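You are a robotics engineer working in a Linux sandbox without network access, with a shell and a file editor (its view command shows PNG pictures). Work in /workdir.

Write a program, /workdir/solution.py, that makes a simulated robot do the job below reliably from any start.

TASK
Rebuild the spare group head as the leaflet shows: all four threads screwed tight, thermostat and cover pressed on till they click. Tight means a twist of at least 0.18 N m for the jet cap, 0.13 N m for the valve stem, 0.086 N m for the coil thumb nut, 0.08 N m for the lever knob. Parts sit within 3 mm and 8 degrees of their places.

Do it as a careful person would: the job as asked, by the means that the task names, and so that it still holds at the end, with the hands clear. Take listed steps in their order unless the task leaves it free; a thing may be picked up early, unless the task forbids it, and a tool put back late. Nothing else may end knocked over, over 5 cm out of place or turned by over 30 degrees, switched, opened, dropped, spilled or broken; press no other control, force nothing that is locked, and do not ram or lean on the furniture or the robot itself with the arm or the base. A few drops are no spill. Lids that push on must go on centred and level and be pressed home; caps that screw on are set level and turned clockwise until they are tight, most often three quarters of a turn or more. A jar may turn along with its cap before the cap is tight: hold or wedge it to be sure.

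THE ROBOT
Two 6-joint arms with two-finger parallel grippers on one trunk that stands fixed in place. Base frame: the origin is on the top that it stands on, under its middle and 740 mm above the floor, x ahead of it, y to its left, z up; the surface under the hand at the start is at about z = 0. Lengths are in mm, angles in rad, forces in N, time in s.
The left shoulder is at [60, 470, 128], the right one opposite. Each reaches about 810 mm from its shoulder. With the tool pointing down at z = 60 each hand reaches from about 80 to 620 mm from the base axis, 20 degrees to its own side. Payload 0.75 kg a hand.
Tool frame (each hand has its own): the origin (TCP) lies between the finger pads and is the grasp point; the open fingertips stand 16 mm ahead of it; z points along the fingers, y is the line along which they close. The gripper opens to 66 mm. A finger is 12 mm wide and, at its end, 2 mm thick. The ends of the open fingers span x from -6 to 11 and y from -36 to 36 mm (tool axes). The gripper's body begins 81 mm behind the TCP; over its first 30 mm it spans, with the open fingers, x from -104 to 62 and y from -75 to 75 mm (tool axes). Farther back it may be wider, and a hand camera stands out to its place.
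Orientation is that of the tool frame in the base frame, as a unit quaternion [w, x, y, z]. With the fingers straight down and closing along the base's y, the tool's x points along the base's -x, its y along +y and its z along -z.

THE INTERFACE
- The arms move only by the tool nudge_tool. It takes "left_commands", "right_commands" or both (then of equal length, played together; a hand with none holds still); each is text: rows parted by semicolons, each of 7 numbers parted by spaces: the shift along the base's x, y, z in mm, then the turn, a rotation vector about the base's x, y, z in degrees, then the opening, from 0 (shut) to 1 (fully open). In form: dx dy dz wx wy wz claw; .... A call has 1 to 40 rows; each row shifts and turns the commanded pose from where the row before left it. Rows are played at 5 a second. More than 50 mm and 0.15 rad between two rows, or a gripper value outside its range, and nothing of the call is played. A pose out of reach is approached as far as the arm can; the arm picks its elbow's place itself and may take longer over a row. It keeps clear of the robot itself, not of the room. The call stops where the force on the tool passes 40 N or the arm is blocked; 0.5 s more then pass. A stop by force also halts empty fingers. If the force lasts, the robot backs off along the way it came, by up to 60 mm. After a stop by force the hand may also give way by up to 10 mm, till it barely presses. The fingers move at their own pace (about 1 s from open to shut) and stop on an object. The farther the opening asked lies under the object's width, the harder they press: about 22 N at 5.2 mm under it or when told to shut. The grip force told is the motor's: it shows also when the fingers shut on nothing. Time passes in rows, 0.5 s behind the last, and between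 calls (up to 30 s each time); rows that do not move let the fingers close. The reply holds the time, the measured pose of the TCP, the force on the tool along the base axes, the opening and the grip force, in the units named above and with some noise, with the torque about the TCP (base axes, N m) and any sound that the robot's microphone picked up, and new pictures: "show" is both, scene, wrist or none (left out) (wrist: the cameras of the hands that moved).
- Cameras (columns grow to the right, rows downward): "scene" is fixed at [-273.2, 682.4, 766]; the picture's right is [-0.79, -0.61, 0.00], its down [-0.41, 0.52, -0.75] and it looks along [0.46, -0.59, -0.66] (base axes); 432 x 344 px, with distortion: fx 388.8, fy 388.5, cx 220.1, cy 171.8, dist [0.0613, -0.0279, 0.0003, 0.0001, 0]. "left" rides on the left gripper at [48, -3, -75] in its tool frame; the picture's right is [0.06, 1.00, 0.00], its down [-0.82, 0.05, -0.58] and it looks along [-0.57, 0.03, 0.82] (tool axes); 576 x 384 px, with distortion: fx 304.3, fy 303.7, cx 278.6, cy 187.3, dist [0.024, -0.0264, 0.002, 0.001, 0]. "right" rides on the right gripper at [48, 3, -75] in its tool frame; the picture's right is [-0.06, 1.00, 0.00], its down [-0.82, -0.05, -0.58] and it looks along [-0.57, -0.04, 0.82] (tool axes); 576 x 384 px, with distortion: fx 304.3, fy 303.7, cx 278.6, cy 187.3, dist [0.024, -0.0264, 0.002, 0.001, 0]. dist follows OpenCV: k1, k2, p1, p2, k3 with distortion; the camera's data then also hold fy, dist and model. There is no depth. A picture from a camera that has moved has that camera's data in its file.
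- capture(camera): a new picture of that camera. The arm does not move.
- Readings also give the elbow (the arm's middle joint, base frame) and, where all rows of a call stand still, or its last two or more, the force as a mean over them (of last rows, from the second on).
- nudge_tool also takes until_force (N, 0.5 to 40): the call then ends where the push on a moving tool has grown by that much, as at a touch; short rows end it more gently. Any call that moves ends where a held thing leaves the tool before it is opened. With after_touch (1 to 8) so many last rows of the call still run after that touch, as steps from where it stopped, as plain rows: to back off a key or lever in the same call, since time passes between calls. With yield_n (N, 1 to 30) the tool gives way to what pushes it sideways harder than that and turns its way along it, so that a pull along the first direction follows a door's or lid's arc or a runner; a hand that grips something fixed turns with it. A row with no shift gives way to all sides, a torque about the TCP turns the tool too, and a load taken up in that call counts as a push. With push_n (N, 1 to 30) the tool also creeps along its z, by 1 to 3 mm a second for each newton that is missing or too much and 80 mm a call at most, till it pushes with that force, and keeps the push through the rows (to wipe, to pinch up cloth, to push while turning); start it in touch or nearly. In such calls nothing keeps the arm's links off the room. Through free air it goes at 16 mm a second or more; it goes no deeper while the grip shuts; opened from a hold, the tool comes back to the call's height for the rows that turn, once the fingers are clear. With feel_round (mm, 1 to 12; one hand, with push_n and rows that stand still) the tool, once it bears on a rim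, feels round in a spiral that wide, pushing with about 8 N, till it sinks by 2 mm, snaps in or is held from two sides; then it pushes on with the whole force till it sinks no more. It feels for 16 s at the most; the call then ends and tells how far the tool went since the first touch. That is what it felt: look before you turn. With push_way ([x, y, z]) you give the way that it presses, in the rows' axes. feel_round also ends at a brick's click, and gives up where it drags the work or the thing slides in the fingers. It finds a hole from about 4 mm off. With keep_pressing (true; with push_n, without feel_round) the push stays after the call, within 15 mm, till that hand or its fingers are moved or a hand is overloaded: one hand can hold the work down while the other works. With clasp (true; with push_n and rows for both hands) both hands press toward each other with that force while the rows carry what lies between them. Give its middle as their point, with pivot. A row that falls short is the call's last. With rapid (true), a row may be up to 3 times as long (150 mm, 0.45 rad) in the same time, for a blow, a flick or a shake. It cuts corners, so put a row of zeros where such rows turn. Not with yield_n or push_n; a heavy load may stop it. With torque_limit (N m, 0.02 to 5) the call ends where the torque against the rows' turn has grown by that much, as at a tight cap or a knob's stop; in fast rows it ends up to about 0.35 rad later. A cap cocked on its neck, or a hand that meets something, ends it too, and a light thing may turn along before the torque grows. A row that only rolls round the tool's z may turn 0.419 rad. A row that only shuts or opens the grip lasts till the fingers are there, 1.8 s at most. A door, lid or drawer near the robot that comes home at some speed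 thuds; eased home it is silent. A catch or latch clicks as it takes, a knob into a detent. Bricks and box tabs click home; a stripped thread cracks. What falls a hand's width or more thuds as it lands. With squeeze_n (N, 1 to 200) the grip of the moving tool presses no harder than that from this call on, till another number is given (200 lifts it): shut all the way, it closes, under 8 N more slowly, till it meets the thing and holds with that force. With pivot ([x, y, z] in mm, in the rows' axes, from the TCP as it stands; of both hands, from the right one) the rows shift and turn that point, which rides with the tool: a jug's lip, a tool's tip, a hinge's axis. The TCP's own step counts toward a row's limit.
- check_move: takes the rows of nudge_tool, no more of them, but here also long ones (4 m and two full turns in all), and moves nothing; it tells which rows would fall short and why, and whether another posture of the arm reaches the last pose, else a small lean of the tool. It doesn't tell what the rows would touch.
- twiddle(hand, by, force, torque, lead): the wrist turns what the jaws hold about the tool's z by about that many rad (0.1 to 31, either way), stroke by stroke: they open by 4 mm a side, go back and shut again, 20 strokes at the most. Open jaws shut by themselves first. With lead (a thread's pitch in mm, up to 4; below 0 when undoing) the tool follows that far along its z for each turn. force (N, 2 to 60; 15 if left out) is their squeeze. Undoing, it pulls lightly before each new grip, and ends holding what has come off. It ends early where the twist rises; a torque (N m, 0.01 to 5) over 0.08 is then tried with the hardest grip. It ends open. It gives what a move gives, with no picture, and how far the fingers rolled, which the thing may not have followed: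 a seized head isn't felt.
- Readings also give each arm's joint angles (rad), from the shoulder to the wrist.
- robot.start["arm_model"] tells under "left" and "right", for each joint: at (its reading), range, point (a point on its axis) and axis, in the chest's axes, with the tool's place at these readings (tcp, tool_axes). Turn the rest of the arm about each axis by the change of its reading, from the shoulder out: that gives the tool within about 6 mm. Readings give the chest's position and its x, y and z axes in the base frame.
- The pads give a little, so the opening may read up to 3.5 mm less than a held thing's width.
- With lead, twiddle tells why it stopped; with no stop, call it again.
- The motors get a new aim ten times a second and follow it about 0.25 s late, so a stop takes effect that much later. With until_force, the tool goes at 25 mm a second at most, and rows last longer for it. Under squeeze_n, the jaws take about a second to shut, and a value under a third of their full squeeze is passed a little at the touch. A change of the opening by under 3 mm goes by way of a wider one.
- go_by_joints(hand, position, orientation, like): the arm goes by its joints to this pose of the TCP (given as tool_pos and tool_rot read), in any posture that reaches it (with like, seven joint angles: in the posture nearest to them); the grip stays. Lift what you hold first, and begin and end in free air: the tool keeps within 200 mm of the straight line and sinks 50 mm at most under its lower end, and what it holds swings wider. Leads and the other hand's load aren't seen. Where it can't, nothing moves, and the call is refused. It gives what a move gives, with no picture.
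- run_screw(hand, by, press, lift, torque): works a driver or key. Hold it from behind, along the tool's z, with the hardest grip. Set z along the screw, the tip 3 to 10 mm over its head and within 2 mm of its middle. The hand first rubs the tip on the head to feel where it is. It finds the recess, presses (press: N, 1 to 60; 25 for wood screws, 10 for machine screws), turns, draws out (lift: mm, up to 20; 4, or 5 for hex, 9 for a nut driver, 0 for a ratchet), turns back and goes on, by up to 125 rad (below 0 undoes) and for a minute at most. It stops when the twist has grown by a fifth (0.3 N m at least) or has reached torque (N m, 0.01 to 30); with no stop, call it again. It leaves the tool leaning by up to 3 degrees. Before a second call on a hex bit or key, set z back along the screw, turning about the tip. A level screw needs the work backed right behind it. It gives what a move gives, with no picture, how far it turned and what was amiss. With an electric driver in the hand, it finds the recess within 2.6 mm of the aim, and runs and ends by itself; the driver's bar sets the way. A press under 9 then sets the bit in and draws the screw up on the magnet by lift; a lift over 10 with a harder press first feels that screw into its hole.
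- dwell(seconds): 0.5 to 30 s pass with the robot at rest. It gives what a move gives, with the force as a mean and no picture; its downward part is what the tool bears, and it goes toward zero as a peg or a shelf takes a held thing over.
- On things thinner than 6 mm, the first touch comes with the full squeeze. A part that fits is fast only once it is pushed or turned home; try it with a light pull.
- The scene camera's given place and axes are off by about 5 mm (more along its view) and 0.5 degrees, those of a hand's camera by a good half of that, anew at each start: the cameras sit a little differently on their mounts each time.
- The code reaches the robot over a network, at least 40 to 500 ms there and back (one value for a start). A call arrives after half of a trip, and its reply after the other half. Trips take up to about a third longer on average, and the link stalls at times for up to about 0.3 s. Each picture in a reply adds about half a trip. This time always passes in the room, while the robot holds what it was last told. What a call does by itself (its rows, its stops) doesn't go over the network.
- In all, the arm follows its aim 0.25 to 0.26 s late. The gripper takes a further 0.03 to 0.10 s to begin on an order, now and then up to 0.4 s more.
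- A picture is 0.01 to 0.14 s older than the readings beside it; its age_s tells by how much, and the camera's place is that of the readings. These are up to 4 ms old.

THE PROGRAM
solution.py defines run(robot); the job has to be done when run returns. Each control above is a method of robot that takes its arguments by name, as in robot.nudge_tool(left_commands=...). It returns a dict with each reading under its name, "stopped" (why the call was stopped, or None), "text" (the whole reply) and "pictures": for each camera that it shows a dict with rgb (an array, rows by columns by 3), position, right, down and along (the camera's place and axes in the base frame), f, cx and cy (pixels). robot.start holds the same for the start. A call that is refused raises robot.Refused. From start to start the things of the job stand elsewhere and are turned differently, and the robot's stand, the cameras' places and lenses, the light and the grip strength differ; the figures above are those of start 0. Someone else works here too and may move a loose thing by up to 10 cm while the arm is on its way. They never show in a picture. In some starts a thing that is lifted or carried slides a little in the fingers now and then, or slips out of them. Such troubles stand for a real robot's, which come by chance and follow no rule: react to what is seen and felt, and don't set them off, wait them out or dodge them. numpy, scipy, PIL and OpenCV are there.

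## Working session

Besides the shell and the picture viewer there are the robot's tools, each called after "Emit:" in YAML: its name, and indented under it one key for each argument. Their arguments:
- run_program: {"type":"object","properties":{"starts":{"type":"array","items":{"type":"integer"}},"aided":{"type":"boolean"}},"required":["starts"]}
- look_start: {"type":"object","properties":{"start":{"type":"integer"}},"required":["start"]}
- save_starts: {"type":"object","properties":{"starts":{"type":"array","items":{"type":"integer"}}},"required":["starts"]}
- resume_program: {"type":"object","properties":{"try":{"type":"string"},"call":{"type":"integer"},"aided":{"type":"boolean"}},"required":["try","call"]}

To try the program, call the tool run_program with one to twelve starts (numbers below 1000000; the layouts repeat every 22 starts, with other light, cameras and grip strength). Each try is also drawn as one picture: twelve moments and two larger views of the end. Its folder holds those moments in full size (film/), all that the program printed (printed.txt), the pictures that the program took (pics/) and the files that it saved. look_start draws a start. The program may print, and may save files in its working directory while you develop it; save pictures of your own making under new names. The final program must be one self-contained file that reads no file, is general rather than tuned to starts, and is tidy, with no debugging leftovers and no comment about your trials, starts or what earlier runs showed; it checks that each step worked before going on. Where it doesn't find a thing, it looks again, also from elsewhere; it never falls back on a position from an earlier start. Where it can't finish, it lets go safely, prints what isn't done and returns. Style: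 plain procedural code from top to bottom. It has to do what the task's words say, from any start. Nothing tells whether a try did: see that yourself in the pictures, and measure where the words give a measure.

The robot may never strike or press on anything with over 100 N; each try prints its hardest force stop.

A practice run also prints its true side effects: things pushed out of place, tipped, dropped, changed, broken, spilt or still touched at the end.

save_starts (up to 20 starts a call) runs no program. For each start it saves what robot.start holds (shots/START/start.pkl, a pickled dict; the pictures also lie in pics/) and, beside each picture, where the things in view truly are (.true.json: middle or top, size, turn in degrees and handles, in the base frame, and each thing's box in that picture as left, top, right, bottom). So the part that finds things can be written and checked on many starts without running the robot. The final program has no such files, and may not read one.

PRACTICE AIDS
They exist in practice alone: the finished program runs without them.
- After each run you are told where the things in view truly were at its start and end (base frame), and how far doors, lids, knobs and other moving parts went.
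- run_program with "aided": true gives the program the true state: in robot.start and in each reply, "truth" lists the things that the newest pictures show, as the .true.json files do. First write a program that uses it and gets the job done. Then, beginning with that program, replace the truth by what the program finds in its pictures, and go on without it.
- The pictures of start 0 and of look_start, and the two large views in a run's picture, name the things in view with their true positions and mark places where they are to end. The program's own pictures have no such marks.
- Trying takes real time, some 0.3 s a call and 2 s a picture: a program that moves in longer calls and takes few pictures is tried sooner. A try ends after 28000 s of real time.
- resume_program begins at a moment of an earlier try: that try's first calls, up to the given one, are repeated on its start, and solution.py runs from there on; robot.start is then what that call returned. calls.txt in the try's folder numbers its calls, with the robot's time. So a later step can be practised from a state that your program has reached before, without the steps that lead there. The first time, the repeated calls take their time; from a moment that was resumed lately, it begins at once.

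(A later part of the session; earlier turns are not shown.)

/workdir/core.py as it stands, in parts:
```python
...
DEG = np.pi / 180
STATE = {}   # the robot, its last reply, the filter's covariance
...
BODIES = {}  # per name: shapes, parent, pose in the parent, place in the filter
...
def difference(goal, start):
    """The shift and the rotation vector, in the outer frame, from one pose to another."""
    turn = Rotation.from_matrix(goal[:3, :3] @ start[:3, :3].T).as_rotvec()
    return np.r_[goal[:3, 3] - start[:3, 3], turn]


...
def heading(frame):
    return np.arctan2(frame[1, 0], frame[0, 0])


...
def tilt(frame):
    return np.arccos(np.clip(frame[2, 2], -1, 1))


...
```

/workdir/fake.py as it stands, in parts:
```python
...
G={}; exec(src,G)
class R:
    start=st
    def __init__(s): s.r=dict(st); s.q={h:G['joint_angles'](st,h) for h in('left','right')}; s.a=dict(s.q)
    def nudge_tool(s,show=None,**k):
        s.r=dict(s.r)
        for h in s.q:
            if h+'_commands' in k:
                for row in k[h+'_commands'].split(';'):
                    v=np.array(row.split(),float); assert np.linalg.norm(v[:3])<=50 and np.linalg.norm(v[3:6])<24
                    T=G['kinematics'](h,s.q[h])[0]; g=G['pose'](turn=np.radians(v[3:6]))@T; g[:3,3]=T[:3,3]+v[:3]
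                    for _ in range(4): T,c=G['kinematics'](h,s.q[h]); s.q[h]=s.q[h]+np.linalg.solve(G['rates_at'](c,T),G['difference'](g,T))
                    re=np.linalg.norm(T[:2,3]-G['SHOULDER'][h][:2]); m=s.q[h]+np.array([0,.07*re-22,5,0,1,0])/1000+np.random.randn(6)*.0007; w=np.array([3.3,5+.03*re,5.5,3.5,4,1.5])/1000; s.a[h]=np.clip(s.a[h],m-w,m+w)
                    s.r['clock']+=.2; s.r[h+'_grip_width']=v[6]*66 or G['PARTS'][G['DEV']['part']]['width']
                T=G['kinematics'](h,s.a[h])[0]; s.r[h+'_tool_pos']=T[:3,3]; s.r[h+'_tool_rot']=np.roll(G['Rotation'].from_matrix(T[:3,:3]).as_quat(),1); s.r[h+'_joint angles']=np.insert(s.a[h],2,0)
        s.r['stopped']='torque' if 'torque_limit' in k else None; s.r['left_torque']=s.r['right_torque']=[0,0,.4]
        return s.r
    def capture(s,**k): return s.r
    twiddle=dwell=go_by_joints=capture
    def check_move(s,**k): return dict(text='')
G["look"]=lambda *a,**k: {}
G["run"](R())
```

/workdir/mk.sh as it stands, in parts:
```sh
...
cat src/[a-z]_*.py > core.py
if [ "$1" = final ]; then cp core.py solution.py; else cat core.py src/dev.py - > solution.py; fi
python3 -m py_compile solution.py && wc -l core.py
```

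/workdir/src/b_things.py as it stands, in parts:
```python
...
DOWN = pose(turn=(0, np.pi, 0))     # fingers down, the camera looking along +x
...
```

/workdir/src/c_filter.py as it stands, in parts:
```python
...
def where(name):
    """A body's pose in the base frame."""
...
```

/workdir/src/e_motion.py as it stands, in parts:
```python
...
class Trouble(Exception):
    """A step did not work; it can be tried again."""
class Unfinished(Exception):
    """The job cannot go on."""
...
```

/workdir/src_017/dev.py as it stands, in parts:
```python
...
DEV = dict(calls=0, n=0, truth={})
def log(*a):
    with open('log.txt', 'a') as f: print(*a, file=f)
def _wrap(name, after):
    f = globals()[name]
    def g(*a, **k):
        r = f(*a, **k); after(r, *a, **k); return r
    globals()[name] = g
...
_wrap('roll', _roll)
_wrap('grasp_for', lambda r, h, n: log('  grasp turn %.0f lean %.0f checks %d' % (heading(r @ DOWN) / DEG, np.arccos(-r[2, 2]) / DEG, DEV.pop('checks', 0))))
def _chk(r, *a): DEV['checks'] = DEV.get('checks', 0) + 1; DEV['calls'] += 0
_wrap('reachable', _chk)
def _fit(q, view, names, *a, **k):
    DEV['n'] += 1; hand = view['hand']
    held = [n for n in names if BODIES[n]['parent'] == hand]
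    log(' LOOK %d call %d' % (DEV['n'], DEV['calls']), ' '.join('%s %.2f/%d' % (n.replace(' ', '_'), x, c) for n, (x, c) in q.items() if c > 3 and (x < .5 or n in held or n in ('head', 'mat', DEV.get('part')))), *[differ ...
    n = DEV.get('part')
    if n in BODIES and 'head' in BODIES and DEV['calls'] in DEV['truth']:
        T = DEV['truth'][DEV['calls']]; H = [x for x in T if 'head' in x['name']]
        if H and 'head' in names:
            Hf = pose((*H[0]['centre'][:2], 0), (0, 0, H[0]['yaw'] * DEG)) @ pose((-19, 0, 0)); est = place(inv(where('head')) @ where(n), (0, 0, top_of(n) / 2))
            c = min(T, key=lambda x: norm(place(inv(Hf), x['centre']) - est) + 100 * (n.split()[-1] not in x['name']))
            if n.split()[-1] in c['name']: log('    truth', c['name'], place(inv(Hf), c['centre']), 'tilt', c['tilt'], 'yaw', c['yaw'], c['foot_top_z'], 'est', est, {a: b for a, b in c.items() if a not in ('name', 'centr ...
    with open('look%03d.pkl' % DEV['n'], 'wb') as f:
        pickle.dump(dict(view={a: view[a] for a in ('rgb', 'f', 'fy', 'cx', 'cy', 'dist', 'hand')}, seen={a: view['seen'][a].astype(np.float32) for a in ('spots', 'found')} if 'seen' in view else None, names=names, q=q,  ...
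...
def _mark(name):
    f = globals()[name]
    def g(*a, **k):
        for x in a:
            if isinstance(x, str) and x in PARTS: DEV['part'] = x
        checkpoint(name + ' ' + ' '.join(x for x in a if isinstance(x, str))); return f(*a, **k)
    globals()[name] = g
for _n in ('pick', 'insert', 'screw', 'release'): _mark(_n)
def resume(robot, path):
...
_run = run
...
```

```bash
cd /workdir && cat src/e_motion.py
```

```text
# ---------------------------------------------------------------- moving

JOINT_NOISE = np.array([.7, 2.5, 1.2, 3, 3.5, 2]) / 1000  # how far from its aim a driven joint comes to rest
IDLE = np.array([.5, .7, .5, .3, .3, .3])                 # how near its band's edge a joint that stands is left
LEARNING = np.array([.6, .6, .6, .3, .3, .3])             # the share of a joint's miss that is allowed for next time
STIFFNESS = np.array([43, 265, 227, 10, 37, 10]) * 1000.   # N mm per rad
ROUGH = spread(1.2, 1.2, .2, .5)                          # what counts as equally bad errors on the way ...
FINE = spread(.4, .5, 1, 2)                               # ... just before a touch ...
UPRIGHT = spread(.5, .8, .25, 1)                          # ... and along a part or its socket
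PLACE_ONLY = spread(1, 1, 1e4, 1e4)
FINGERTIPS = rise(TIP)
COMFORT = np.array([(-2.6, -.75, 1.1, -1.2, .7, -2.5), (2.6, 1.1, 2.75, 1.2, 1.95, 2.5)])
STRETCHED = .55                                           # an elbow straighter than this is hard to steer
# Kept clear of, as upright cylinders (x, y, radius, top): the robot's own feet and the stretch where the leaflet leans.
KEEP_OUT = [(*SHOULDER[hand][:2], 80, 160) for hand in HANDS] + [(0, 0, 55, 110)] + [
    (x, y, 45, top) for x, top in ((380, 110), (450, 260)) for y in range(-240, 241, 60)]


class Trouble(Exception):
    """A step did not work; it can be tried again."""


class Unfinished(Exception):
    """The job cannot go on."""


def call(control, **arguments):
    reply = getattr(STATE['robot'], control)(**arguments)
    take_readings(reply)
    STATE['heard'] += [sound for sound in ('snap', 'pop') if sound in reply.get('heard', '')]
    return reply


def slack(hand, angles):
    """By friction each joint rests anywhere in a band beside its command: the bands' middles and half widths."""
    reach = norm(kinematics(hand, angles)[0][:2, 3] - SHOULDER[hand][:2])
    return (np.array([0, .07 * reach - 22, 5, 0, 1, 0]) / 1000 + ARMS[hand]['sag'],
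            np.array([3.3, 5 + .03 * reach, 5.5, 3.5, 4, 1.5]) / 1000)


def lead(hand):
    """Per joint, from -1 to 1: toward which edge of its band the command pulls it."""
    arm = ARMS[hand]
    middle, half = slack(hand, arm['angles'])
    return np.clip((arm['command'] + middle - arm['angles']) / half, -1, 1)


def rows_between(hand, first, second):
    step = difference(kinematics(hand, second)[0], kinematics(hand, first)[0])
    count = int(max(norm(step[:3]) / 48, norm(step[3:]) / .145)) + 1
    return [np.r_[step[:3], step[3:] / DEG] / count] * count


def as_commands(hand, rows):
    claw = ARMS[hand]['claw']
    return {hand + '_commands': ';'.join(' '.join('%.4f' % value for value in (*row, claw)) for row in rows)}


def resting_command(hand):
    """The command in the middle of each joint's band. A stop leaves the command about there."""
    angles = ARMS[hand]['angles']
    return angles - slack(hand, angles)[0]


def follow(hand, path, take_up=.0005, opening=None, rest=1, touch=False, relax=False, **options):
    """Plays a path of joint angles, each command set ahead of its joint by the friction band."""
    arm = ARMS[hand]
    if any(angles[2] < min(STRETCHED, arm['angles'][2]) for angles in path):
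        raise Trouble(f'the {hand} arm does not reach that far')
    if opening is not None:
        arm['claw'] = float(np.clip(opening / FULL_OPENING, 0, 1))
    previous, side, command, rows = arm['angles'], lead(hand), arm['command'], []
    for angles in path:
        driven = abs(angles - previous) > 1e-5
        side = np.clip(side + 2 * (angles - previous) / take_up * len(path) ** .5, -1, 1)
        middle, half = slack(hand, angles)
        aim = np.where(driven | relax, angles - middle + half * side * np.where(driven, 1, IDLE), command)
        rows += rows_between(hand, command, aim)
        previous, command = angles, aim
    rows += [np.zeros(6)] * rest
    start = arm['angles']
    for first in range(0, len(rows), 40):
        reply = call('nudge_tool', **as_commands(hand, rows[first:first + 40]), **options)
        if reply['stopped'] or 'out of reach' in reply['text']:
            arm.update(command=resting_command(hand), adrift=True)
            return False
    arm['command'] = command
    if path and not touch:
        asked, missed = previous - start, driven * (arm['angles'] - previous)
        stuck = driven & (abs(asked) > .0005) & ((arm['angles'] - start) * asked < .3 * asked ** 2)
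        if arm['adrift']:
            arm.update(command=command + missed, adrift=False)
        else:
            arm['sag'] = arm['sag'] + LEARNING * (missed.clip(-.015, .015) - .4 * stuck * side * half)
    return True


def anchor_command(hand):
    """Sets the commanded pose outright, to where the tool is, so that it is known exactly."""
    reply = STATE['reply']
    angles = ARMS[hand]['angles']
    call('go_by_joints', hand=hand, position=reply[hand + '_tool_pos'], orientation=reply[hand + '_tool_rot'],
         like=reply[hand + '_joint angles'])
    ARMS[hand].update(command=angles, adrift=False)


def solve(hand, angles, goal, carried, tolerance=ROUGH, free=slice(None)):
    """The joint readings, near these, at which a frame that rides with the tool comes closest to a goal."""
    angles = angles.copy()
    for _ in range(25):
        tool, columns = kinematics(hand, angles + ARMS[hand]['offsets'])
        frame = tool @ BODIES[hand]['pose'] @ carried
        rates = rates_at(columns, frame)[:, free] / tolerance[:, None]
        step = np.linalg.lstsq(rates, difference(goal, frame) / tolerance, rcond=None)[0]
        angles[free] += step / max(1, norm(step) / .3)
        if norm(step) < 1e-4:
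            break
    return angles


def miss(hand, goal, carried):
    return difference(goal, where(hand) @ carried)


def joint_rates(hand, carried):
    arm = ARMS[hand]
    return rates_at(kinematics(hand, arm['angles'] + arm['offsets'])[1], where(hand) @ carried)


def steer(hand, goal, carried, tolerance=UPRIGHT, pace=8., **options):
    """A short straight move. Joints that would have to turn back through their friction band stay as they are,
    where the others can make up for them."""
    start = where(hand) @ carried
    error = difference(goal, start)
    rates = joint_rates(hand, carried) / tolerance[:, None]
    side, half = lead(hand), slack(hand, ARMS[hand]['angles'])[1]

    def cost(free):
        step = np.linalg.lstsq(rates[:, free], error / tolerance, rcond=None)[0]
        doubt = (JOINT_NOISE[free] + .1 * half[free] * abs(np.sign(step) - side[free])) * norm(rates[:, free], axis=0)
        return norm(rates[:, free] @ step - error / tolerance) ** 2 + norm(doubt) ** 2

    free = min((list(joints) for size in range(1, 7) for joints in itertools.combinations(range(6), size)), key=cost)
    count = int(max(norm(error[:3]) / pace, norm(error[3:]) / .1)) + 1
    path = [ARMS[hand]['angles']]
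    for row in range(count):
        path.append(solve(hand, path[-1], between(start, goal, (row + 1) / count), carried, tolerance, free))
    return follow(hand, path[1:], **options)


def settle(hand, goal, carried, across, up, tries=5):
    """Corrects until the carried frame lies this close to its goal."""
    for attempt in range(tries + 1):
        error = miss(hand, goal, carried)
        if norm(error[:2]) < across and abs(error[2]) < up:
            return True
        if attempt == tries or not steer(hand, goal, carried, ROUGH if norm(error[:2]) > 3 else FINE):
            return False


def line_up(hand, goal, carried, within=.3, tries=6):
    """Sets waist and elbow so that the shoulder alone will lower the carried frame onto its goal."""
    for attempt in range(tries + 1):
        angles, rates = ARMS[hand]['angles'], joint_rates(hand, carried)
        aim = solve(hand, angles, goal, carried, PLACE_ONLY, [0, 1, 2])
        aside = abs(aim - angles) * norm(rates[:2] - np.outer(rates[:2, 1], rates[2] / rates[2, 1]), axis=0)
        if norm(aside) < within + .03 * attempt:
            return True
        if attempt == tries or not follow(hand, [np.where(aside > within / 2, aim, angles)]):
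            return False


def lower(hand, depth, carried, pace=3., **options):
    """Lowers the carried frame by the shoulder alone."""
    step = np.eye(6)[1] * depth / -joint_rates(hand, carried)[2, 1]
    shares = np.linspace(0, 1, int(abs(depth) / pace) + 2)[1:]
    return follow(hand, [ARMS[hand]['angles'] + share * step for share in shares], touch=True, **options)


def press(hand, force, carried):
    """Pushes straight down on the carried frame with a force, reached in steps. No force lets the arm go slack."""
    angles = ARMS[hand]['angles']
    bend = -force * joint_rates(hand, carried)[2] / STIFFNESS
    return follow(hand, [angles + share * bend for share in np.linspace(0, 1, int(force / 4) + 2)[1:]], touch=True,
                  relax=True)


def ease(hand):
    """Sets each command to the middle of its joint's band, where the arm neither pushes nor creeps."""
    aim = resting_command(hand)
    call('nudge_tool', **as_commands(hand, rows_between(hand, ARMS[hand]['command'], aim)))
    ARMS[hand]['command'] = aim


def wrist_angle(hand):
    """How far the last joint stands clockwise, seen from above."""
    return CLOCKWISE[hand] * ARMS[hand]['angles'][5]


def roll(hand, angle, **options):
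    """Turns the last joint alone until its command stands at this angle, clockwise."""
    arm = ARMS[hand]
    turn = angle - CLOCKWISE[hand] * arm['command'][5]
    count = int(abs(turn) / .4) + 1
    row = np.r_[0, 0, 0, kinematics(hand, arm['command'])[0][:3, 2] * turn / count / DEG]
    stopped = call('nudge_tool', **as_commands(hand, [row] * count), **options)['stopped']
    arm['command'] = resting_command(hand) if stopped else np.r_[arm['command'][:5], CLOCKWISE[hand] * angle]
    return not stopped


def twist(hand):
    """The torque with which the hand turns clockwise, in N m."""
    return -np.dot(STATE['reply'][hand + '_torque'], kinematics(hand, ARMS[hand]['angles'])[0][:3, 2])


def lift(hand, height, **options):
    return steer(hand, rise(height) @ where(hand) @ FINGERTIPS, FINGERTIPS, **options)


def pillars(names):
    """These things as upright cylinders: rows of x, y, radius and top."""
    rows = []
    for name in names:
        frame = where(name)
        for shape in BODIES[name]['shapes']:
            if 'profile' in shape:
                for radius, height in shape['profile']:
                    x, y, z = place(frame, shape['centre'] + (0, 0, height))
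                    rows.append((x, y, radius, z + radius * norm(frame[2, :2])))
            elif name in PARTS:
                corners = place(frame, shape['corners'])
                middle = corners.mean(0)[:2]
                rows.append((*middle, norm(corners[:, :2] - middle, axis=1).max(), corners[:, 2].max()))
    return np.reshape(rows, (-1, 4))


def obstacles(but=None):
    return np.r_[pillars(name for name, body in BODIES.items() if name != but and body['parent'] not in HANDS),
                 KEEP_OUT]


def travel(hand, goal, carried=FINGERTIPS, berth=75., **options):
    """A long move: up over what stands between, across and down. The carried frame is the lowest thing moved."""
    arm, start, things = ARMS[hand], where(hand) @ carried, obstacles()[:-len(KEEP_OUT)]
    line = np.linspace(start[:2, 3], goal[:2, 3], 30)
    near = norm(line[:, None] - things[:, :2], axis=2).min(0) - things[:, 2] < berth
    height = max(start[2, 3], goal[2, 3], things[near, 3].max(initial=0) + 22)
    corners = [start, rise(height - start[2, 3]) @ start, rise(height - goal[2, 3]) @ goal, goal]
    path = [arm['angles']]
    for first, second in zip(corners, corners[1:]):
        origin, step = path[-1], difference(second, first)
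        swing = posture(hand, second @ inv(BODIES[hand]['pose'] @ carried)) - arm['offsets'] - origin
        size = max(norm(step[:3]) / 32, norm(step[3:]) / .11, abs(swing).max() / .16)
        if size > .1:
            for share in np.linspace(0, 1, int(size) + 3)[1:]:
                share = (share + np.sin(np.pi / 2 * share) ** 2) / 2
                frame = kinematics(hand, origin + share * swing + arm['offsets'])[0] @ BODIES[hand]['pose'] @ carried
                frame[:3, 3] = first[:3, 3] + share * step[:3]
                path.append(solve(hand, origin + share * swing, frame, carried))
    if not follow(hand, path[1:], take_up=.015, rest=2, **options) and (
            STATE['reply']['stopped'] or norm(miss(hand, goal, carried)[:3]) > 15):
        raise Trouble(STATE['reply']['stopped'] or f'the {hand} hand did not get there')


def strain(hand, tool):
    """How far a tool pose takes the joints out of their comfortable ranges."""
    angles = posture(hand, tool) - ARMS[hand]['offsets']
    return norm((angles - angles.clip(*COMFORT)) / .06) ** 2 + 4 * (1 - np.cos(angles[5]))


def reachable(hand, tools):
    """Whether the arm can take the tool to each of these poses in turn."""
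    path = [ARMS[hand]['command']]
    for tool in tools:
        angles = posture(hand, tool) - ARMS[hand]['offsets']
        if angles[2] < STRETCHED + .1:
            return False
        path += list(np.linspace(path[-1], angles, int(abs(angles - path[-1]).max() / .8) + 2)[1:])
    poses = [kinematics(hand, angles)[0] for angles in path]
    rows = [difference(second, first) / (1, 1, 1, DEG, DEG, DEG) for first, second in zip(poses, poses[1:])]
    return 'fall short' not in STATE['robot'].check_move(**as_commands(hand, rows))['text']


def fingers(hand, opening, **options):
    return follow(hand, [], opening=opening, **options)


def crowding(tool, opening, things, floor=0.):
    """How hard the hand would crowd the things, and the surface under it, at this tool pose."""
    rungs = np.linspace(FINGER[:4], FINGER[4:], 12).reshape(4 * 12, 3)
    knuckle = list(itertools.product(np.linspace(-30, 26, 6), np.linspace(5, 50, 5), [-39]))
    body = list(itertools.product(np.linspace(-104, 62, 12), np.linspace(-75, 75, 10), [-78]))
    points = place(tool, np.vstack([*both_fingers(rungs, opening), *both_fingers(knuckle, opening), body]))
    gap = np.maximum(norm(points[:, None, :2] - things[:, :2], axis=2) - things[:, 2], points[:, 2:] - things[:, 3])
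    return ((8 - gap.min(0)).clip(0) ** 2).sum() + 10 * max(0, floor + .5 - points[:, 2].min()) ** 2
```

```bash
cd /workdir && cat src/f_find.py
```

```text
# ---------------------------------------------------------------- looking and finding

SEEN = .33          # an outline that is found this well is taken to be there
IN_FINGERS = np.array([1.5, .1, 2.5, 1 * DEG, 4 * DEG, 1 * DEG])  # how a part may slide, in the tool's axes
NUDGED = spread(2.5, 1, 2, 3)


def family(anchor):
    """An anchor, what stands on it and what the hands hold."""
    return [name for name, body in BODIES.items()
            if body['shapes'] and (name == anchor or body['parent'] in (anchor, *HANDS))]


def anchor_of(name):
    return BODIES[name]['parent'] or name


def tilt(frame):
    return np.arccos(np.clip(frame[2, 2], -1, 1))


def unsettle(name, deviations):
    """Admits that a part may have moved: in the tool's axes if it is held, else in those of the base."""
    held = BODIES[name]['parent'] in HANDS
    axes = where(BODIES[name]['parent']) @ rise(TIP - 3) if held else pose(where(name)[:3, 3])
    loosen(name, deviations, inv(where(name)) @ axes)


def take_view(hand):
    if hand not in STATE['reply']['pictures']:
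        follow(hand, [], show='wrist')
    return make_view(hand, STATE['reply']['pictures'][hand])


def look(hand, anchor, name=None, doubt=None):
    """Fits an anchor and its family to a new picture, and tells how well the named one of them shows.
    If that one shows clearly better when it is allowed to have moved by the doubt, it has moved."""
    view, names, before = take_view(hand), family(anchor), snapshot()
    found = fit(view, names, [anchor] + [other for other in names if BODIES[other]['parent'] in HANDS])
    if anchor not in PARTS and found[anchor][0] < SEEN and found[anchor][1] > 100:
        restore(before)
        STATE['strayed'].add(anchor)
        raise Trouble(f'the {anchor} is not where it was')
    quality = found[name or anchor][0]
    if doubt is not None:
        before = snapshot()
        unsettle(name, doubt)
        other = fit(view, [name], [name])[name][0]
        if other > max(quality + .1, SEEN):
            return other
        restore(before)
    return quality


def outward(hand, point):
    """The bearing of a point from a shoulder."""
    return np.arctan2(*(point[:2] - SHOULDER[hand][:2])[::-1])


def lookouts(hand, target, distance):
    """Takes the open hand, fingers down, to one side of a point after another, its camera aimed at that point."""
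    for bearing in outward(hand, target) + np.array([-45, 45, 0, 110, -110]) * DEG:
        tool = spin(bearing) @ DOWN
        camera = tool @ BODIES[hand + ' camera']['pose']
        sight = camera[:3, :3] @ (0, -.2, .98)
        tool[:3, 3] = target - distance * sight - camera[:3, 3]
        while crowding(rise(-12) @ tool, FULL_OPENING, obstacles()):
            tool[:3, 3] -= 15 * sight
        if strain(hand, tool) < 15 and reachable(hand, [rise(30) @ tool, tool]):
            travel(hand, tool @ FINGERTIPS, opening=FULL_OPENING, show='wrist')
            yield


def locate(hand, name, deviations, distances):
    """Finds a big thing whose place is only roughly known. It has to show well from each of these distances."""
    unsettle(name, deviations)
    for distance in distances:
        for _ in lookouts(hand, place(where(name), (0, 0, 30)), distance):
            before, names = snapshot(), family(name)
            if fit(take_view(hand), names, [name])[name][0] > .42:
                break
            restore(before)
        else:
            return False
    STATE['strayed'].discard(name)
    return True


def resting_poses(name):
    """The ways in which a part can stand or lie on a level surface, its middle over the origin."""
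    spec = PARTS[name]
    poses = [spin(turn) for turn in np.arange(0, spec.get('flats', (0, 1))[1], 15) * DEG]
    if 10 < top_of(name) and spec.get('hand') is None:
        radius = max(shape['profile'][:, 0].max() if 'profile' in shape else shape['corners'][:, 0].max()
                     for shape in spec['shapes'])
        poses += [spin(turn) @ pose((-top_of(name) / 2, 0, radius), (0, np.pi / 2, 0))
                  for turn in np.arange(0, 360, 20) * DEG]
    return poses


def floor_under(spots):
    """The height of the known surface under each of these points."""
    heights = np.zeros(len(spots))
    for name in ('mat', 'head'):
        inside = place(inv(where(name)), spots)[:, :2]
        corners = BODIES[name]['shapes'][0]['corners'][:, :2]
        heights[((inside > corners.min(0)) & (inside < corners.max(0))).all(1)] = MAT_TOP
    heights[norm(inside, axis=1) < 54] = DISC_TOP
    return heights


def unexplained_edges(view):
    """The edge maps of a picture without what the known things account for."""
    names = [name for name, body in BODIES.items() if body['shapes']]
    seen, free = visible_edges(view, names, 2), np.ones(view['rgb'].shape[:2], np.uint8)
    spots = np.rint(seen['spots']).astype(np.int32)
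    free[spots[:, 1], spots[:, 0]] = 0
    for index in np.unique(seen['body']):
        if names[index] in PARTS:
            cv2.fillConvexPoly(free, cv2.convexHull(spots[seen['body'] == index]), 0)
    edge_maps(view, 0)
    masked = view['maps'][0] * cv2.erode(free, np.ones((4, 4), np.uint8))
    return np.array([cv2.GaussianBlur(layer, (0, 0), 1.5) for layer in masked])


def match(view, shapes, frame, shifts):
    """How well an outline lies on unexplained edges when it is moved from a pose by each of these shifts."""
    eye = place(inv(frame), view['eye'][:3, 3])
    rows = np.vstack([outline(shape, eye, 1.5 + shapes[0].get('profile', np.ones(1)).max() / 15) for shape in shapes])
    for shape in shapes:
        rows = rows[~hides(shape, eye, rows[:, :3])]
    rows, to_camera = rows[::len(rows) // 90 + 1], inv(view['eye'])
    points, tips = (place(to_camera @ frame, rows[:, :3] + step * rows[:, 3:6]) for step in (0, .1))
    along = pixels(view, tips) - pixels(view, points)
    layer = np.rint(np.arctan2(along[:, 0], -along[:, 1]) * DIRECTIONS / np.pi).astype(int) % DIRECTIONS
    spots = pixels(view, (points + (shifts @ to_camera[:3, :3].T)[:, None]).astype(np.float32))
    inside = in_picture(view, spots, 0)
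    spots = np.where(inside[..., None], spots + .5, 0).astype(int)
    return (view['unexplained'][layer, spots[..., 1], spots[..., 0]] * inside) @ rows[:, 6] / rows[:, 6].sum()


def candidates(name, views, centre, radius, step):
    """The resting poses round a point at which the views together most suggest a part."""
    cells = np.array(list(itertools.product(np.arange(-20, 20, step), np.arange(-20, 20, step), [0])))
    found = []
    for tile in itertools.product(np.arange(-160, 161, 40), np.arange(-160, 161, 40), [0]):
        if norm(tile) > radius:
            continue
        spots = cells + tile + (*centre[:2], 0)
        spots[:, 2] = MAT_TOP if PARTS[name]['slot'] is None else floor_under(spots)
        for rest in resting_poses(name):
            middle = spots.mean(0)
            score = sum(match(view, PARTS[name]['shapes'], pose(middle) @ rest, spots - middle) for view in views)
            found.append((score.max(), pose(spots[score.argmax()]) @ rest))
    best = []
    for _, frame in sorted(found, key=lambda item: -item[0])[:60]:
        if all(norm(difference(frame, other) / spread(7, 7, 25, 25)) > 1 for other in best):
            best.append(frame)
    return best[:6]


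def refine(name, views, frame, deviations):
    """Fits a part to several views, beginning at this pose. Tells how well it shows in all of them."""
    BODIES[name]['shapes'] = PARTS[name]['shapes']
    put(name, None, frame, np.full(6, 1e-4))
    unsettle(name, deviations)
    arm, found = ARMS[views[0]['hand']], []
    angles = arm['angles']
    for view in views + views:
        arm['angles'] = view['angles']
        found.append(fit(view, [name], [name])[name])
    arm['angles'] = angles
    quality, amount = np.transpose(found[len(views):])
    return quality @ amount / (amount.sum() + 10)


def search_round(hand, name, centre, distance, radius):
    """Looks at a point from several sides and puts a part where it shows best. Tells how well that is."""
    spec, views = PARTS[name], []
    BODIES[name].update(shapes=[], parent=None)
    for _ in itertools.islice(lookouts(hand, centre, distance), 3):
        view = take_view(hand)
        for anchor in ('mat', 'head'):
            before = snapshot()
            if fit(view, family(anchor), [anchor])[anchor][0] < SEEN:
                restore(before)
        views.append(dict(view, angles=ARMS[hand]['angles'], eye=where(view['camera']),
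                          unexplained=unexplained_edges(view)))
    if not views:
        return 0
    leaning = 12 if top_of(name) < 10 else 3
    guesses = [(frame, spread(2, leaning / 5, leaning, 10))
               for frame in candidates(name, views, centre, radius, 2.5 if radius > 40 else 1.25)]
    guesses += [(home(name, spec.get('start', spec['seat'])), spread(1, 4, leaning, 2))]
    guesses += [(where('mat') @ pose(spec['slot']), spread(2, 2, leaning, 5))] if spec['slot'] else []
    before, results = snapshot(), []
    for frame, deviations in guesses:
        if norm(frame[:2, 3] - centre[:2]) < radius + 60:
            results.append((refine(name, views, frame, deviations), snapshot()))
            restore(before)
    quality, best = max(results, key=lambda result: result[0])
    restore(best)
    return quality


def find(name):
    """Looks for a part: first where it was last, then ever farther off. What is found is checked from near by."""
    size, last = PARTS[name]['width'] + 2 * PARTS[name].get('rim', 0), where(name)[:3, 3]
    origin = BODIES[name].get('origin', where(name))[:3, 3]
    grid = sorted(itertools.product((40, 160, 280), range(-330, 451, 130), [0]), key=lambda spot: norm(spot - origin))
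    for spot in np.array([last, origin, *grid], float):
        hand = 'left' if spot[1] > -100 else 'right'
        use(hand)
        spot[2] = floor_under(spot[None])[0]
        if search_round(hand, name, spot, 210 + size, 125) > SEEN - .08:
            middle = place(where(name), (0, 0, top_of(name) / 2))
            if search_round(hand, name, middle, 130 + size, 0) > SEEN + .05:
                return
    BODIES[name]['shapes'] = []
    raise Unfinished(f'the {name} is nowhere to be seen')
```

```bash
cd /workdir && cat src/g_job.py
```

```text
# ---------------------------------------------------------------- handling

PITCH = 1.25            # of all four threads
SWING = 2.75            # how far the wrist rolls to either side
WRIST_FRICTION = .08    # N m that the torque reading may hold beyond the true twist
CLEARINGS = [(-40, 120), (-40, 0), (40, 30), (-70, 90)]  # where on the mat a part may be laid down


def home(name, height):
    return where('head') @ pose((*PARTS[name]['socket'], height), (0, 0, BODIES[name].get('swing', 0)))


def in_head(name):
    """Where a part's foot is, measured from its socket and in height from the table."""
    return (inv(home(name, 0)) @ where(name))[:3, 3]


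def top_of(name):
    return max(shape['profile'][:, 1].max() if 'profile' in shape else shape['corners'][:, 2].max()
               for shape in PARTS[name]['shapes'])


def seated(name):
    """Whether a part sits upright in its place, or on the start of its thread."""
    spec, foot = PARTS[name], in_head(name)
    return (norm(foot[:2]) < 2.5 and -3 < foot[2] - spec['seat'] < spec.get('start', spec['seat']) - spec['seat'] + 2.5
            and tilt(where(name)) < 6 * DEG and (name in STATE['clicked'] or not spec.get('click')))


def grip_frame(name, turn, lean=0., ahead=0.):
    """The fingertips' frame in the part's own."""
    spec = PARTS[name]
    return (spin(turn) @ pose((0, spec.get('rim', 0), spec['grip'] + 3), (0, lean, 0)) @ DOWN @ pose((-ahead, 0, 3)))


def plan(hand, name, leans, ends, limit):
    """The grasp and the end pose that the arm reaches and that leave the hand most room. Earlier ends are liked."""
    spec, things, start = PARTS[name], obstacles(name), where(name)
    floor = floor_under(place(start, [(0, 0, top_of(name) / 2)]))[0]
    if tilt(start) > 8 * DEG:
        turns = np.arctan2(start[2, 1], start[2, 0]) + np.array([0, np.pi])
    else:
        turns = np.arange(spec.get('flats', (0, 15))[0], 360, spec.get('flats', (0, 15))[1]) * DEG

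    def burden(frame, room, floor=MAT_TOP):
        tool = frame @ inv(FINGERTIPS)
        return crowding(tool, spec['width'] + room, things, floor) + strain(hand, tool)

    grasps = [grip_frame(name, turn, lean * DEG, 0 if 'rim' in spec else 2) for turn in turns for lean in leans]
    grasps = sorted(((burden(start @ grasp, 10, floor) + 25 * tilt(grasp @ DOWN), grasp) for grasp in grasps),
                    key=lambda choice: choice[0])
    choices = []
    for cost, grasp in grasps[:40]:
        cost, index = min((cost + burden(end @ grasp, 6) + 8 * (index > 0), index) for index, end in enumerate(ends))
        choices.append((cost, grasp, ends[index]))
    for cost, grasp, end in sorted(choices, key=lambda choice: choice[0]):
        tools = [frame @ grasp @ inv(FINGERTIPS) for frame in (start, end)]
        inward = pose(-6 * spin(outward(hand, tools[0][:3, 3]))[:3, 0]) @ rise(-10)
        if cost < limit and reachable(hand, [offset @ tool for tool in tools for offset in (rise(45), inward, rise(45))]):
            return grasp, end
    return None, None


def come_down(hand, name, grasp):
    """Brings the open fingers round a part, which has to show where it is expected."""
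    width = PARTS[name]['width']
    above = pillars([name])[:, 3].max() - (where(name) @ grasp)[2, 3]
    travel(hand, rise(above + 22) @ where(name) @ grasp, berth=75 + 100 * tilt(where(name) @ grasp @ DOWN),
           opening=min(width + 30, FULL_OPENING), show='wrist')
    if look(hand, anchor_of(name), name, NUDGED) < SEEN - .1:
        raise Trouble(f'the {name} is not where it was')
    goal = where(name) @ grasp
    steer(hand, rise(above + 7) @ goal, FINGERTIPS, ROUGH, opening=width + 10)
    settle(hand, rise(above + 5) @ goal, FINGERTIPS, 2, 4)
    for attempt in range(4):
        if not steer(hand, rise(.3) @ goal, FINGERTIPS) and STATE['reply']['stopped']:
            break
        if miss(hand, goal, FINGERTIPS)[2] < -1.2:
            steer(hand, goal, FINGERTIPS, FINE)
        error = miss(hand, goal, FINGERTIPS)
        if norm(error[:2]) < 1.5 + .3 * attempt and -1.2 - .2 * attempt < error[2] < 2:
            return
        steer(hand, rise(9) @ goal, FINGERTIPS)
    raise Trouble(f'the fingers did not get round the {name}')


def holds(hand, name):
    return -4 < ARMS[hand]['opening'] - PARTS[name]['width'] < 3 and ARMS[hand]['opening'] > .6


def pick(hand, name, grasp):
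    anchor = anchor_of(name)
    come_down(hand, name, grasp)
    fingers(hand, 0, squeeze_n=200)
    if not holds(hand, name):
        raise Trouble(f'the fingers missed the {name}')
    BODIES[name]['origin'] = where(name)
    attach(name, hand)
    contact = grasp @ pose((0, 0, -3))
    loosen(name, np.array([.3, 1, .2, 1.5 * DEG, 1 * DEG, .5 * DEG]), contact)
    inside, rows = BODIES[name]['pose'] @ contact, adjoint(inv(contact)) @ relative(name, hand)
    measure(rows[[1, 3]], [-inside[1, 3], inside[1, 2]], [.15, .5 * DEG])
    loosen('head' if anchor == 'head' else 'mat', spread(.7, 0, 0, .2))
    lift(hand, 18, rest=0)


def watch(hand, name):
    """Looks at the head and at how the carried part sits in the fingers."""
    if ARMS[hand]['opening'] < .6:
        raise Trouble(f'the {name} slipped out of the fingers')
    return look(hand, 'head', name, IN_FINGERS * (1 if holds(hand, name) else np.array([2, 1, 5, 1, 2, 1])))


def enter(hand, name):
    """Lowers the held part past the rim of its socket."""
    mouth = PARTS[name]['mouth']
    for attempt in range(5):
        steer(hand, home(name, mouth + 7), BODIES[name]['pose'], ROUGH, show='wrist')
        watch(hand, name)
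        carried = BODIES[name]['pose']
        if abs(in_head(name)[2] - mouth - 6) > 3 or tilt(where(name)) > 2 * DEG:
            steer(hand, home(name, mouth + 5), carried, ROUGH)
        line_up(hand, home(name, mouth), carried)
        lower(hand, in_head(name)[2] - mouth + 5, carried, rest=2)
        if in_head(name)[2] > mouth - 2:
            press(hand, 4, carried)
        if in_head(name)[2] < mouth - 2:
            return
        watch(hand, name)
        lift(hand, 14)
    raise Trouble(f'the {name} does not enter its place')


def insert(hand, name):
    spec = PARTS[name]
    leaning = tilt(BODIES[name]['pose'] @ DOWN)
    travel(hand, home(name, max(spec['mouth'] + 20, spec.get('over', 0))), BODIES[name]['pose'],
           berth=spec.get('rim', 0) + 75 + 100 * leaning, show='wrist')
    if watch(hand, name) < SEEN - .05:
        raise Trouble(f'the {name} does not show in the fingers as it should')
    STATE['heard'] = []
    enter(hand, name)
    carried = BODIES[name]['pose']
    steer(hand, home(name, spec.get('start', spec['seat']) - 1.5), carried, pace=5, touch=True)
    for force in (8, 12, 16, 20, 24):
        if spec.get('click') and leaning < 30 * DEG and STATE['heard'][-1:] != ['snap']:
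            press(hand, force, carried)
    ease(hand)


def release(hand, name):
    """Leaves a part in its place and checks that it shows there."""
    spec = PARTS[name]
    fingers(hand, spec['width'] + 7)
    put(name, 'head', inv(where('head')) @ home(name, spec.get('start', spec['seat'])), spread(.4, 1, .7, 3))
    withdraw(hand, name)
    if STATE['heard'][-1:] == ['snap']:
        STATE['clicked'].add(name)


def withdraw(hand, name):
    lift(hand, top_of(name) - PARTS[name]['grip'] + 14, rest=0)
    fingers(hand, 60, show='wrist')
    loosen('head', spread(.3, 0, 0, .2))
    if look(hand, 'head', name, spread(1.5, 4, 6, 3)) < SEEN or not abs(in_head(name)[:2]).max() < 2.5:
        raise Trouble(f'the {name} does not show in its place')


def set_down(hand, name, frame):
    """Puts the held part down at a pose."""
    carried = BODIES[name]['pose']
    travel(hand, rise(20) @ frame, carried, berth=130)
    settle(hand, rise(15) @ frame, carried, 1, 4)
    steer(hand, rise(-1) @ frame, carried, pace=4, touch=True)
    ease(hand)
    fingers(hand, PARTS[name]['width'] + 10)
    attach(name, None)
    BODIES[name]['origin'] = frame
    lift(hand, top_of(name) + 20)


def take_anew(hand, name, angle, squeeze):
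    """Opens, winds the wrist back to an angle and grips the part again on its axis."""
    ease(hand)
    fingers(hand, PARTS[name]['width'] + 7)
    roll(hand, angle)
    turn = heading(where(hand) @ DOWN) - heading(where(name))
    settle(hand, where(name) @ grip_frame(name, turn), FINGERTIPS, 2.2, 2, tries=4)
    fingers(hand, 0, squeeze_n=squeeze)
    if not holds(hand, name):
        raise Trouble(f'the fingers lost the {name} on its thread')


def tighten(hand, name):
    """Turns in small steps with the hardest grip. Tells whether the twist rose above what is asked for."""
    take_anew(hand, name, -.8, 200)
    wanted, readings = PARTS[name]['tight'] + WRIST_FRICTION, [0]
    for angle in np.arange(-.77, .8, .03):
        roll(hand, angle)
        readings.append(twist(hand))
        if min(readings[-2:]) > wanted:
            return True
    return np.sort(readings)[-3] > wanted


def screw(hand, name):
    """Turns a part down its thread, stroke by stroke, and tightens it."""
    spec, body = PARTS[name], BODIES[name]
    use(hand)
    put(name, 'head', pose((*spec['socket'], body.setdefault('height', spec['start']))), spread(.3, 1, .5, 3))
    come_down(hand, name, grip_frame(name, outward(hand, where(name)[:3, 3]) - heading(where(name))))
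    for _ in range(int((spec['start'] - spec['seat']) / PITCH) + 6):
        put(name, 'head', pose((*spec['socket'], body['height'])), spread(.3, 1, .5, 3))
        take_anew(hand, name, -SWING, 16)
        lower(hand, PITCH, FINGERTIPS, rest=0)
        free = roll(hand, SWING, torque_limit=.1)
        body['height'] = max(spec['seat'], body['height'] - PITCH * (wrist_angle(hand) + SWING) / (2 * np.pi))
        if not free and tighten(hand, name):
            break
    else:
        raise Trouble(f'the {name} does not tighten')
    ease(hand)
    fingers(hand, spec['width'] + 7)
    put(name, 'head', pose((*spec['socket'], body['height'])), spread(.3, 1, .5, 3))
    withdraw(hand, name)
    anchor_command(hand)
    if body['height'] > spec['seat'] + PITCH:
        raise Unfinished(f'the {name} binds on its thread')


# ---------------------------------------------------------------- the job

def stand_by(hand):
    side = -CLOCKWISE[hand]
    travel(hand, pose((200, 290 * side, 190)) @ spin(-side * 55 * DEG) @ DOWN, opening=FULL_OPENING)


def use(hand):
    """Gives the room over the head to one hand."""
    if STATE.get('working', hand) != hand:
        stand_by(STATE['working'])
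    STATE['working'] = hand


def survey():
    """Finds the head and the parts. The first guesses only say where to look."""
    for hand in HANDS:
        calibrate_mount(hand)
    for hand in HANDS:
        anchor_command(hand)
    add_body('mat', MAT, None, pose((140, 265, 0), (0, 0, -np.pi / 2)), spread(1, .1, .03, 1))
    add_body('head', HEAD, None, pose((155, 30, 0), (0, 0, -np.pi / 2)), spread(1, .1, .03, 1))
    for name, spec in PARTS.items():
        if spec['slot']:
            add_body(name, spec['shapes'], 'mat', pose(spec['slot']), spread(.3, .05, .3, .5))
    for name, spot in (('jacket', (220, -250)), ('cover', (62, -235))):
        add_body(name, PARTS[name]['shapes'], None, pose((*spot, MAT_TOP), (0, 0, -np.pi / 2)), spread(1, .1, .03, .01))
    use('right')
    head_found = locate('right', 'head', spread(25, 0, 0, 15), (280, 210))
    for name in ('jacket', 'cover'):
        if not locate('right', name, spread(20, 0, 0, 0), (260,)):
            STATE['strayed'].add(name)
    use('left')
    if not locate('left', 'mat', spread(20, 0, 0, 6), (300, 220)):
        STATE['strayed'].add('mat')
    if not locate('left', 'head', spread(0 if head_found else 40, 0, 0, 0 if head_found else 20), (280, 210)):
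        STATE['strayed'].add('head')


def bring(name):
    """Takes a part to its place. One that lies awkwardly is only laid down where it can be taken better."""
    spec = PARTS[name]
    first = spec.get('hand', 'left')
    leans = (0, 12, 18, 24, -12, -22) if tilt(where(name)) < 45 * DEG else (35, 45, 55, -35, -45)
    BODIES[name]['swing'] = 0
    swings = np.arange(0, 360, spec.get('flats', (0, 30))[1] if name != 'coil' or leans[0] else 360) * DEG
    homes = [home(name, spec['seat']) @ spin(swing) for swing in swings]
    for hand in sorted(HANDS, key=lambda hand: hand != first):
        use(hand)
        grasp, end = plan(hand, name, leans, homes, 120 if leans[0] else np.inf)
        if grasp is not None:
            BODIES[name]['swing'] = heading(inv(where('head')) @ end)
            pick(hand, name, grasp)
            insert(hand, name)
            release(hand, name)
            return
        if leans[0]:
            lying = rest_like(name)
            spots = place(where('mat'), [(x, y, MAT_TOP) for x, y in CLEARINGS])
            ends = [pose(spot) @ spin(outward('left', spot) + 80 * DEG) @ lying for spot in spots]
            grasp, end = plan(hand, name, (90, -90, 70, -70, 110, -110), ends, np.inf)
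            if grasp is not None:
                pick(hand, name, grasp)
                set_down(hand, name, end)
                raise Trouble(f'the {name} had to be laid down first')
    raise Unfinished(f'the {name} is out of reach')


def rest_like(name):
    """The lying pose along x with the same side of the part up as now."""
    now = where(name)
    return resting_poses(name)[-18] @ spin(np.pi - np.arctan2(now[2, 1], now[2, 0]))


def let_go(name):
    """Frees the working hand: a part that it still holds is put back where it was taken."""
    hand = STATE['working']
    if BODIES[name]['parent'] == hand and ARMS[hand]['opening'] > .6 and ARMS[hand]['claw'] == 0:
        lift(hand, 25)
        set_down(hand, name, BODIES[name]['origin'])
    else:
        if BODIES[name]['parent'] == hand:
            put(name, None, BODIES[name]['origin'], np.full(6, 1e-4))
        fingers(hand, max(ARMS[hand]['opening'], PARTS[name]['width'] + 7))
        lift(hand, 40)
    anchor_command(hand)


def fit_part(name):
    """Works on a part until it is at home. After any trouble it is looked for afresh."""
    for _ in range(10):
        try:
            for anchor in sorted(STATE['strayed'] & {'mat', 'head'}):
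                use('left')
                if not locate('left', anchor, spread(45, 0, 0, 12), (340, 280, 210)):
                    raise Unfinished(f'the {anchor} is nowhere to be seen')
            if name in STATE['strayed']:
                find(name)
                STATE['strayed'].remove(name)
            if not seated(name):
                bring(name)
            if seated(name):
                attach(name, 'head')
                if 'tight' in PARTS[name]:
                    screw(PARTS[name].get('driver', 'left'), name)
                return
        except Trouble as trouble:
            print(f'{name}: {trouble}')
            STATE['strayed'].add(name)
            let_go(name)
    raise Unfinished(f'the {name} does not go into its place')


def run(robot):
    begin(robot)
    left = list(PARTS)
    try:
        survey()
        while left:
            fit_part(left[0])
            left.pop(0)
        print('The group head is rebuilt.')
    except (Trouble, Unfinished, robot.Refused) as reason:
        print(f'Stopped: {reason}. Not done: {", ".join(left)}.')
    stand_by(STATE['working'])
```

```bash
cd /workdir && python3 - <<'E'
s=open('src/dev.py').read()
s=s.replace("""_wrap('grasp_for', lambda r, h, n: log('  grasp turn %.0f lean %.0f checks %d' % (heading(r @ DOWN) / DEG, np.arccos(-r[2, 2]) / DEG, DEV.pop('checks', 0))))""",
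"""_wrap('plan', lambda r, h, n, *a: log('  grasp none', h, DEV.pop('checks', 0)) if r[0] is None else log('  grasp turn %.0f lean %.0f checks %d swing %.0f' % (heading(r[0] @ DOWN) / DEG, np.arccos(-r[0][2, 2]) / DEG, DEV.pop('checks', 0), heading(inv(where('head')) @ r[1]) / DEG)))
def _init(self, *a): Exception.__init__(self, *a); log('## %s: %s  call %d t%.0f' % (type(self).__name__, a[0], DEV['calls'], STATE['reply']['clock']))
Trouble.__init__ = Unfinished.__init__ = _init
def _desc(n): f = where(n); return 'at %s tilt %.0f axis %s' % (f[:3, 3], tilt(f) / DEG, f[:3, 2])
def _truth(n):
    k = max(DEV['truth'], default=None)
    return [(x['name'], x['centre'], x['tilt']) for x in DEV['truth'].get(k, []) if n.split()[-1] in x['name']]
_wrap('refine', lambda r, n, *a: log('    refine %.2f' % r, _desc(n)))
_wrap('search_round', lambda r, h, n, c, d, rad: log('  SR', h, n, c, d, rad, '-> %.2f' % r, _desc(n), 't%.0f cpu %.0f' % (STATE['reply']['clock'], time.process_time()), _truth(n)))
_wrap('calibrate_mount', lambda r, h: log('  mount', h, r))
_wrap('locate', lambda r, h, n, *a: log('  locate', h, n, r, _desc(n), 'yaw %.0f' % (heading(where(n)) / DEG)))""")
s=s.replace("""def _fit(q, view, names, *a, **k):
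    DEV['n'] += 1;""","""def _fit(q, view, names, *a, **k):
    caller = sys._getframe(2).f_code.co_name
    if caller == 'refine': return
    if caller == 'look' and len(names) == 1 and view.get('logged'):
        return log('    loose %.2f' % q[names[0]][0], difference(where(names[0]), view['logged'][names[0]]) / (1, 1, 1, DEG, DEG, DEG))
    view['logged'] = {m: where(m) for m in BODIES}
    DEV['n'] += 1;""")
s=s.replace("for _n in ('pick', 'insert', 'screw', 'release'): _mark(_n)","for _n in ('pick', 'insert', 'screw', 'release', 'find', 'bring', 'set_down', 'let_go'): _mark(_n)")
open('src/dev.py','w').write(s)
s=open('fake.py').read()
s=s.replace('G["look"]=lambda *a,**k: {}','G["look"]=lambda *a,**k: 1.\nG["locate"]=lambda *a,**k: True')
s=s.replace("s.r['stopped']='torque'","s.r['heard']='snap'; s.r['stopped']='torque'")
s=s.replace("class R:\n","class R:\n    Refused=KeyError\n")
open('fake.py','w').write(s)
E
./mk.sh <<'E'
def script(robot): _run(robot)
E
export OPENBLAS_NUM_THREADS=1; time python3 fake.py; grep -v '^  ' /tmp/fk/log.txt | head -60; cat lv.sh rep.py show.py
```

```text
1483 core.py
Stopped: the jet cap binds on its thread. Not done: jet cap, plunger, spring, valve stem, first heater, second heater, thermostat, probe, coil, washer, thumb nut, jacket, lever knob, cover.
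 LOOK 1 call 0 
 LOOK 2 call 0 
== bring jet seal  call 3  t 2
== pick left jet seal  call 3  t 2
== insert left jet seal  call 8  t 9
== release left jet seal  call 14  t 16
== bring valve seal  call 17  t 17
== pick left valve seal  call 17  t 17
== insert left valve seal  call 22  t 22
== release left valve seal  call 29  t 29
== bring jet  call 32  t 30
== pick left jet  call 32  t 30
== insert left jet  call 37  t 37
== release left jet  call 45  t 45
== bring strainer  call 48  t 46
== pick left strainer  call 48  t 46
== insert left strainer  call 53  t 52
== release left strainer  call 59  t 60
== bring jet cap  call 62  t 61
== pick left jet cap  call 62  t 61
== insert left jet cap  call 67  t 67
== release left jet cap  call 74  t 75
== screw left jet cap  call 77  t 76
## Unfinished: the jet cap binds on its thread  call 101 t91
END calls 102 clock 94.2000000000008 cpu 26.188790391
#!/bin/bash
# compact log view: lv.sh RUN [from-pattern] [extra grep]
f=/workdir/runs/$1/log.txt
sed -n "/${2:-.}/,\$p" $f | grep -E "^==|^   !|truth|LO |PR |LOOK|Trouble|Error|END|grasp|NOTE${3:+|$3}" | sed -E 's/ +/ /g; s/\[ /[/g; s/\{\}//; s/(LO [0-9]+\.[0-9])[0-9]+/\1/; s/-> True at//' | cut -c1-${W:-170}
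# per part: grasp, calls, number of lowerings, quality after release, truth after release
import sys,re,glob,collections
rows=collections.defaultdict(list)
for d in sorted(glob.glob('runs/%s_start*'%sys.argv[1]),key=lambda s:int(s.split('start')[1])):
    k=d.split('start')[1]; txt=open(d+'/log.txt').read()
    for m in re.finditer(r'== pick \w+ ([a-z ]+?)  call (.*?)(?=== pick|END)',txt,re.S):
        name,b=m.groups(); u=name.replace(' ','_')
        g=re.search(r'grasp turn (\S+) lean (\S+)',b); ins=b.split('== release')[0]; rel=b.split('== release')[1].split('== screw')[0] if '== release' in b else ''
        q=lambda t:[float(x) for x in re.findall(u+r' ([\d.]+)/',t)]
        qs=q(ins); qr=q(rel)
        rows[name].append('%s:%s%s%s%s'%(k,'L'+g.group(2) if g and g.group(2)!='0' else '','x%d'%ins.count(' LO ') if ins.count(' LO ')!=1 else '','!' if '   !' in ins else '',' %s/%s/%s'%tuple('%02d'%(100*x) if x is not None else '--' for x in (qs[0] if qs else None,qs[1] if len(qs)>1 else None,qr[0] if qr else None))))
for n,r in rows.items(): print('%-13s'%n,' | '.join(r))
import sys,pickle
from dimfit import *
def load(run,n):
    d=pickle.load(open('runs/%s/look%03d.pkl'%(run,n),'rb')); d['view']['seen']=d['seen']; return d
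if __name__=='__main__':
    run=sys.argv[1]; r,s,cols=map(int,sys.argv[2].split(',')); ims=[]
    for a in sys.argv[3:]:
        n,*nm=a.split(':'); d=load(run,int(n)); P=d['poses']; nm=nm[0].replace('_',' ') if nm else d['part']; v=d['view']
        if r==0: ims.append(draw(v,s)); continue
        T=inv(P[v['hand']+' camera'])@P[nm]; ims.append(crop(v,T,[0,0,50 if nm=='head' else 8],r,s))
        cv2.putText(ims[-1],a,(5,20),0,.6,(0,255,255),2)
    mont(ims,cols,'v/a.png')
real	0m27.399s
user	0m26.171s
sys	0m0.359s
```

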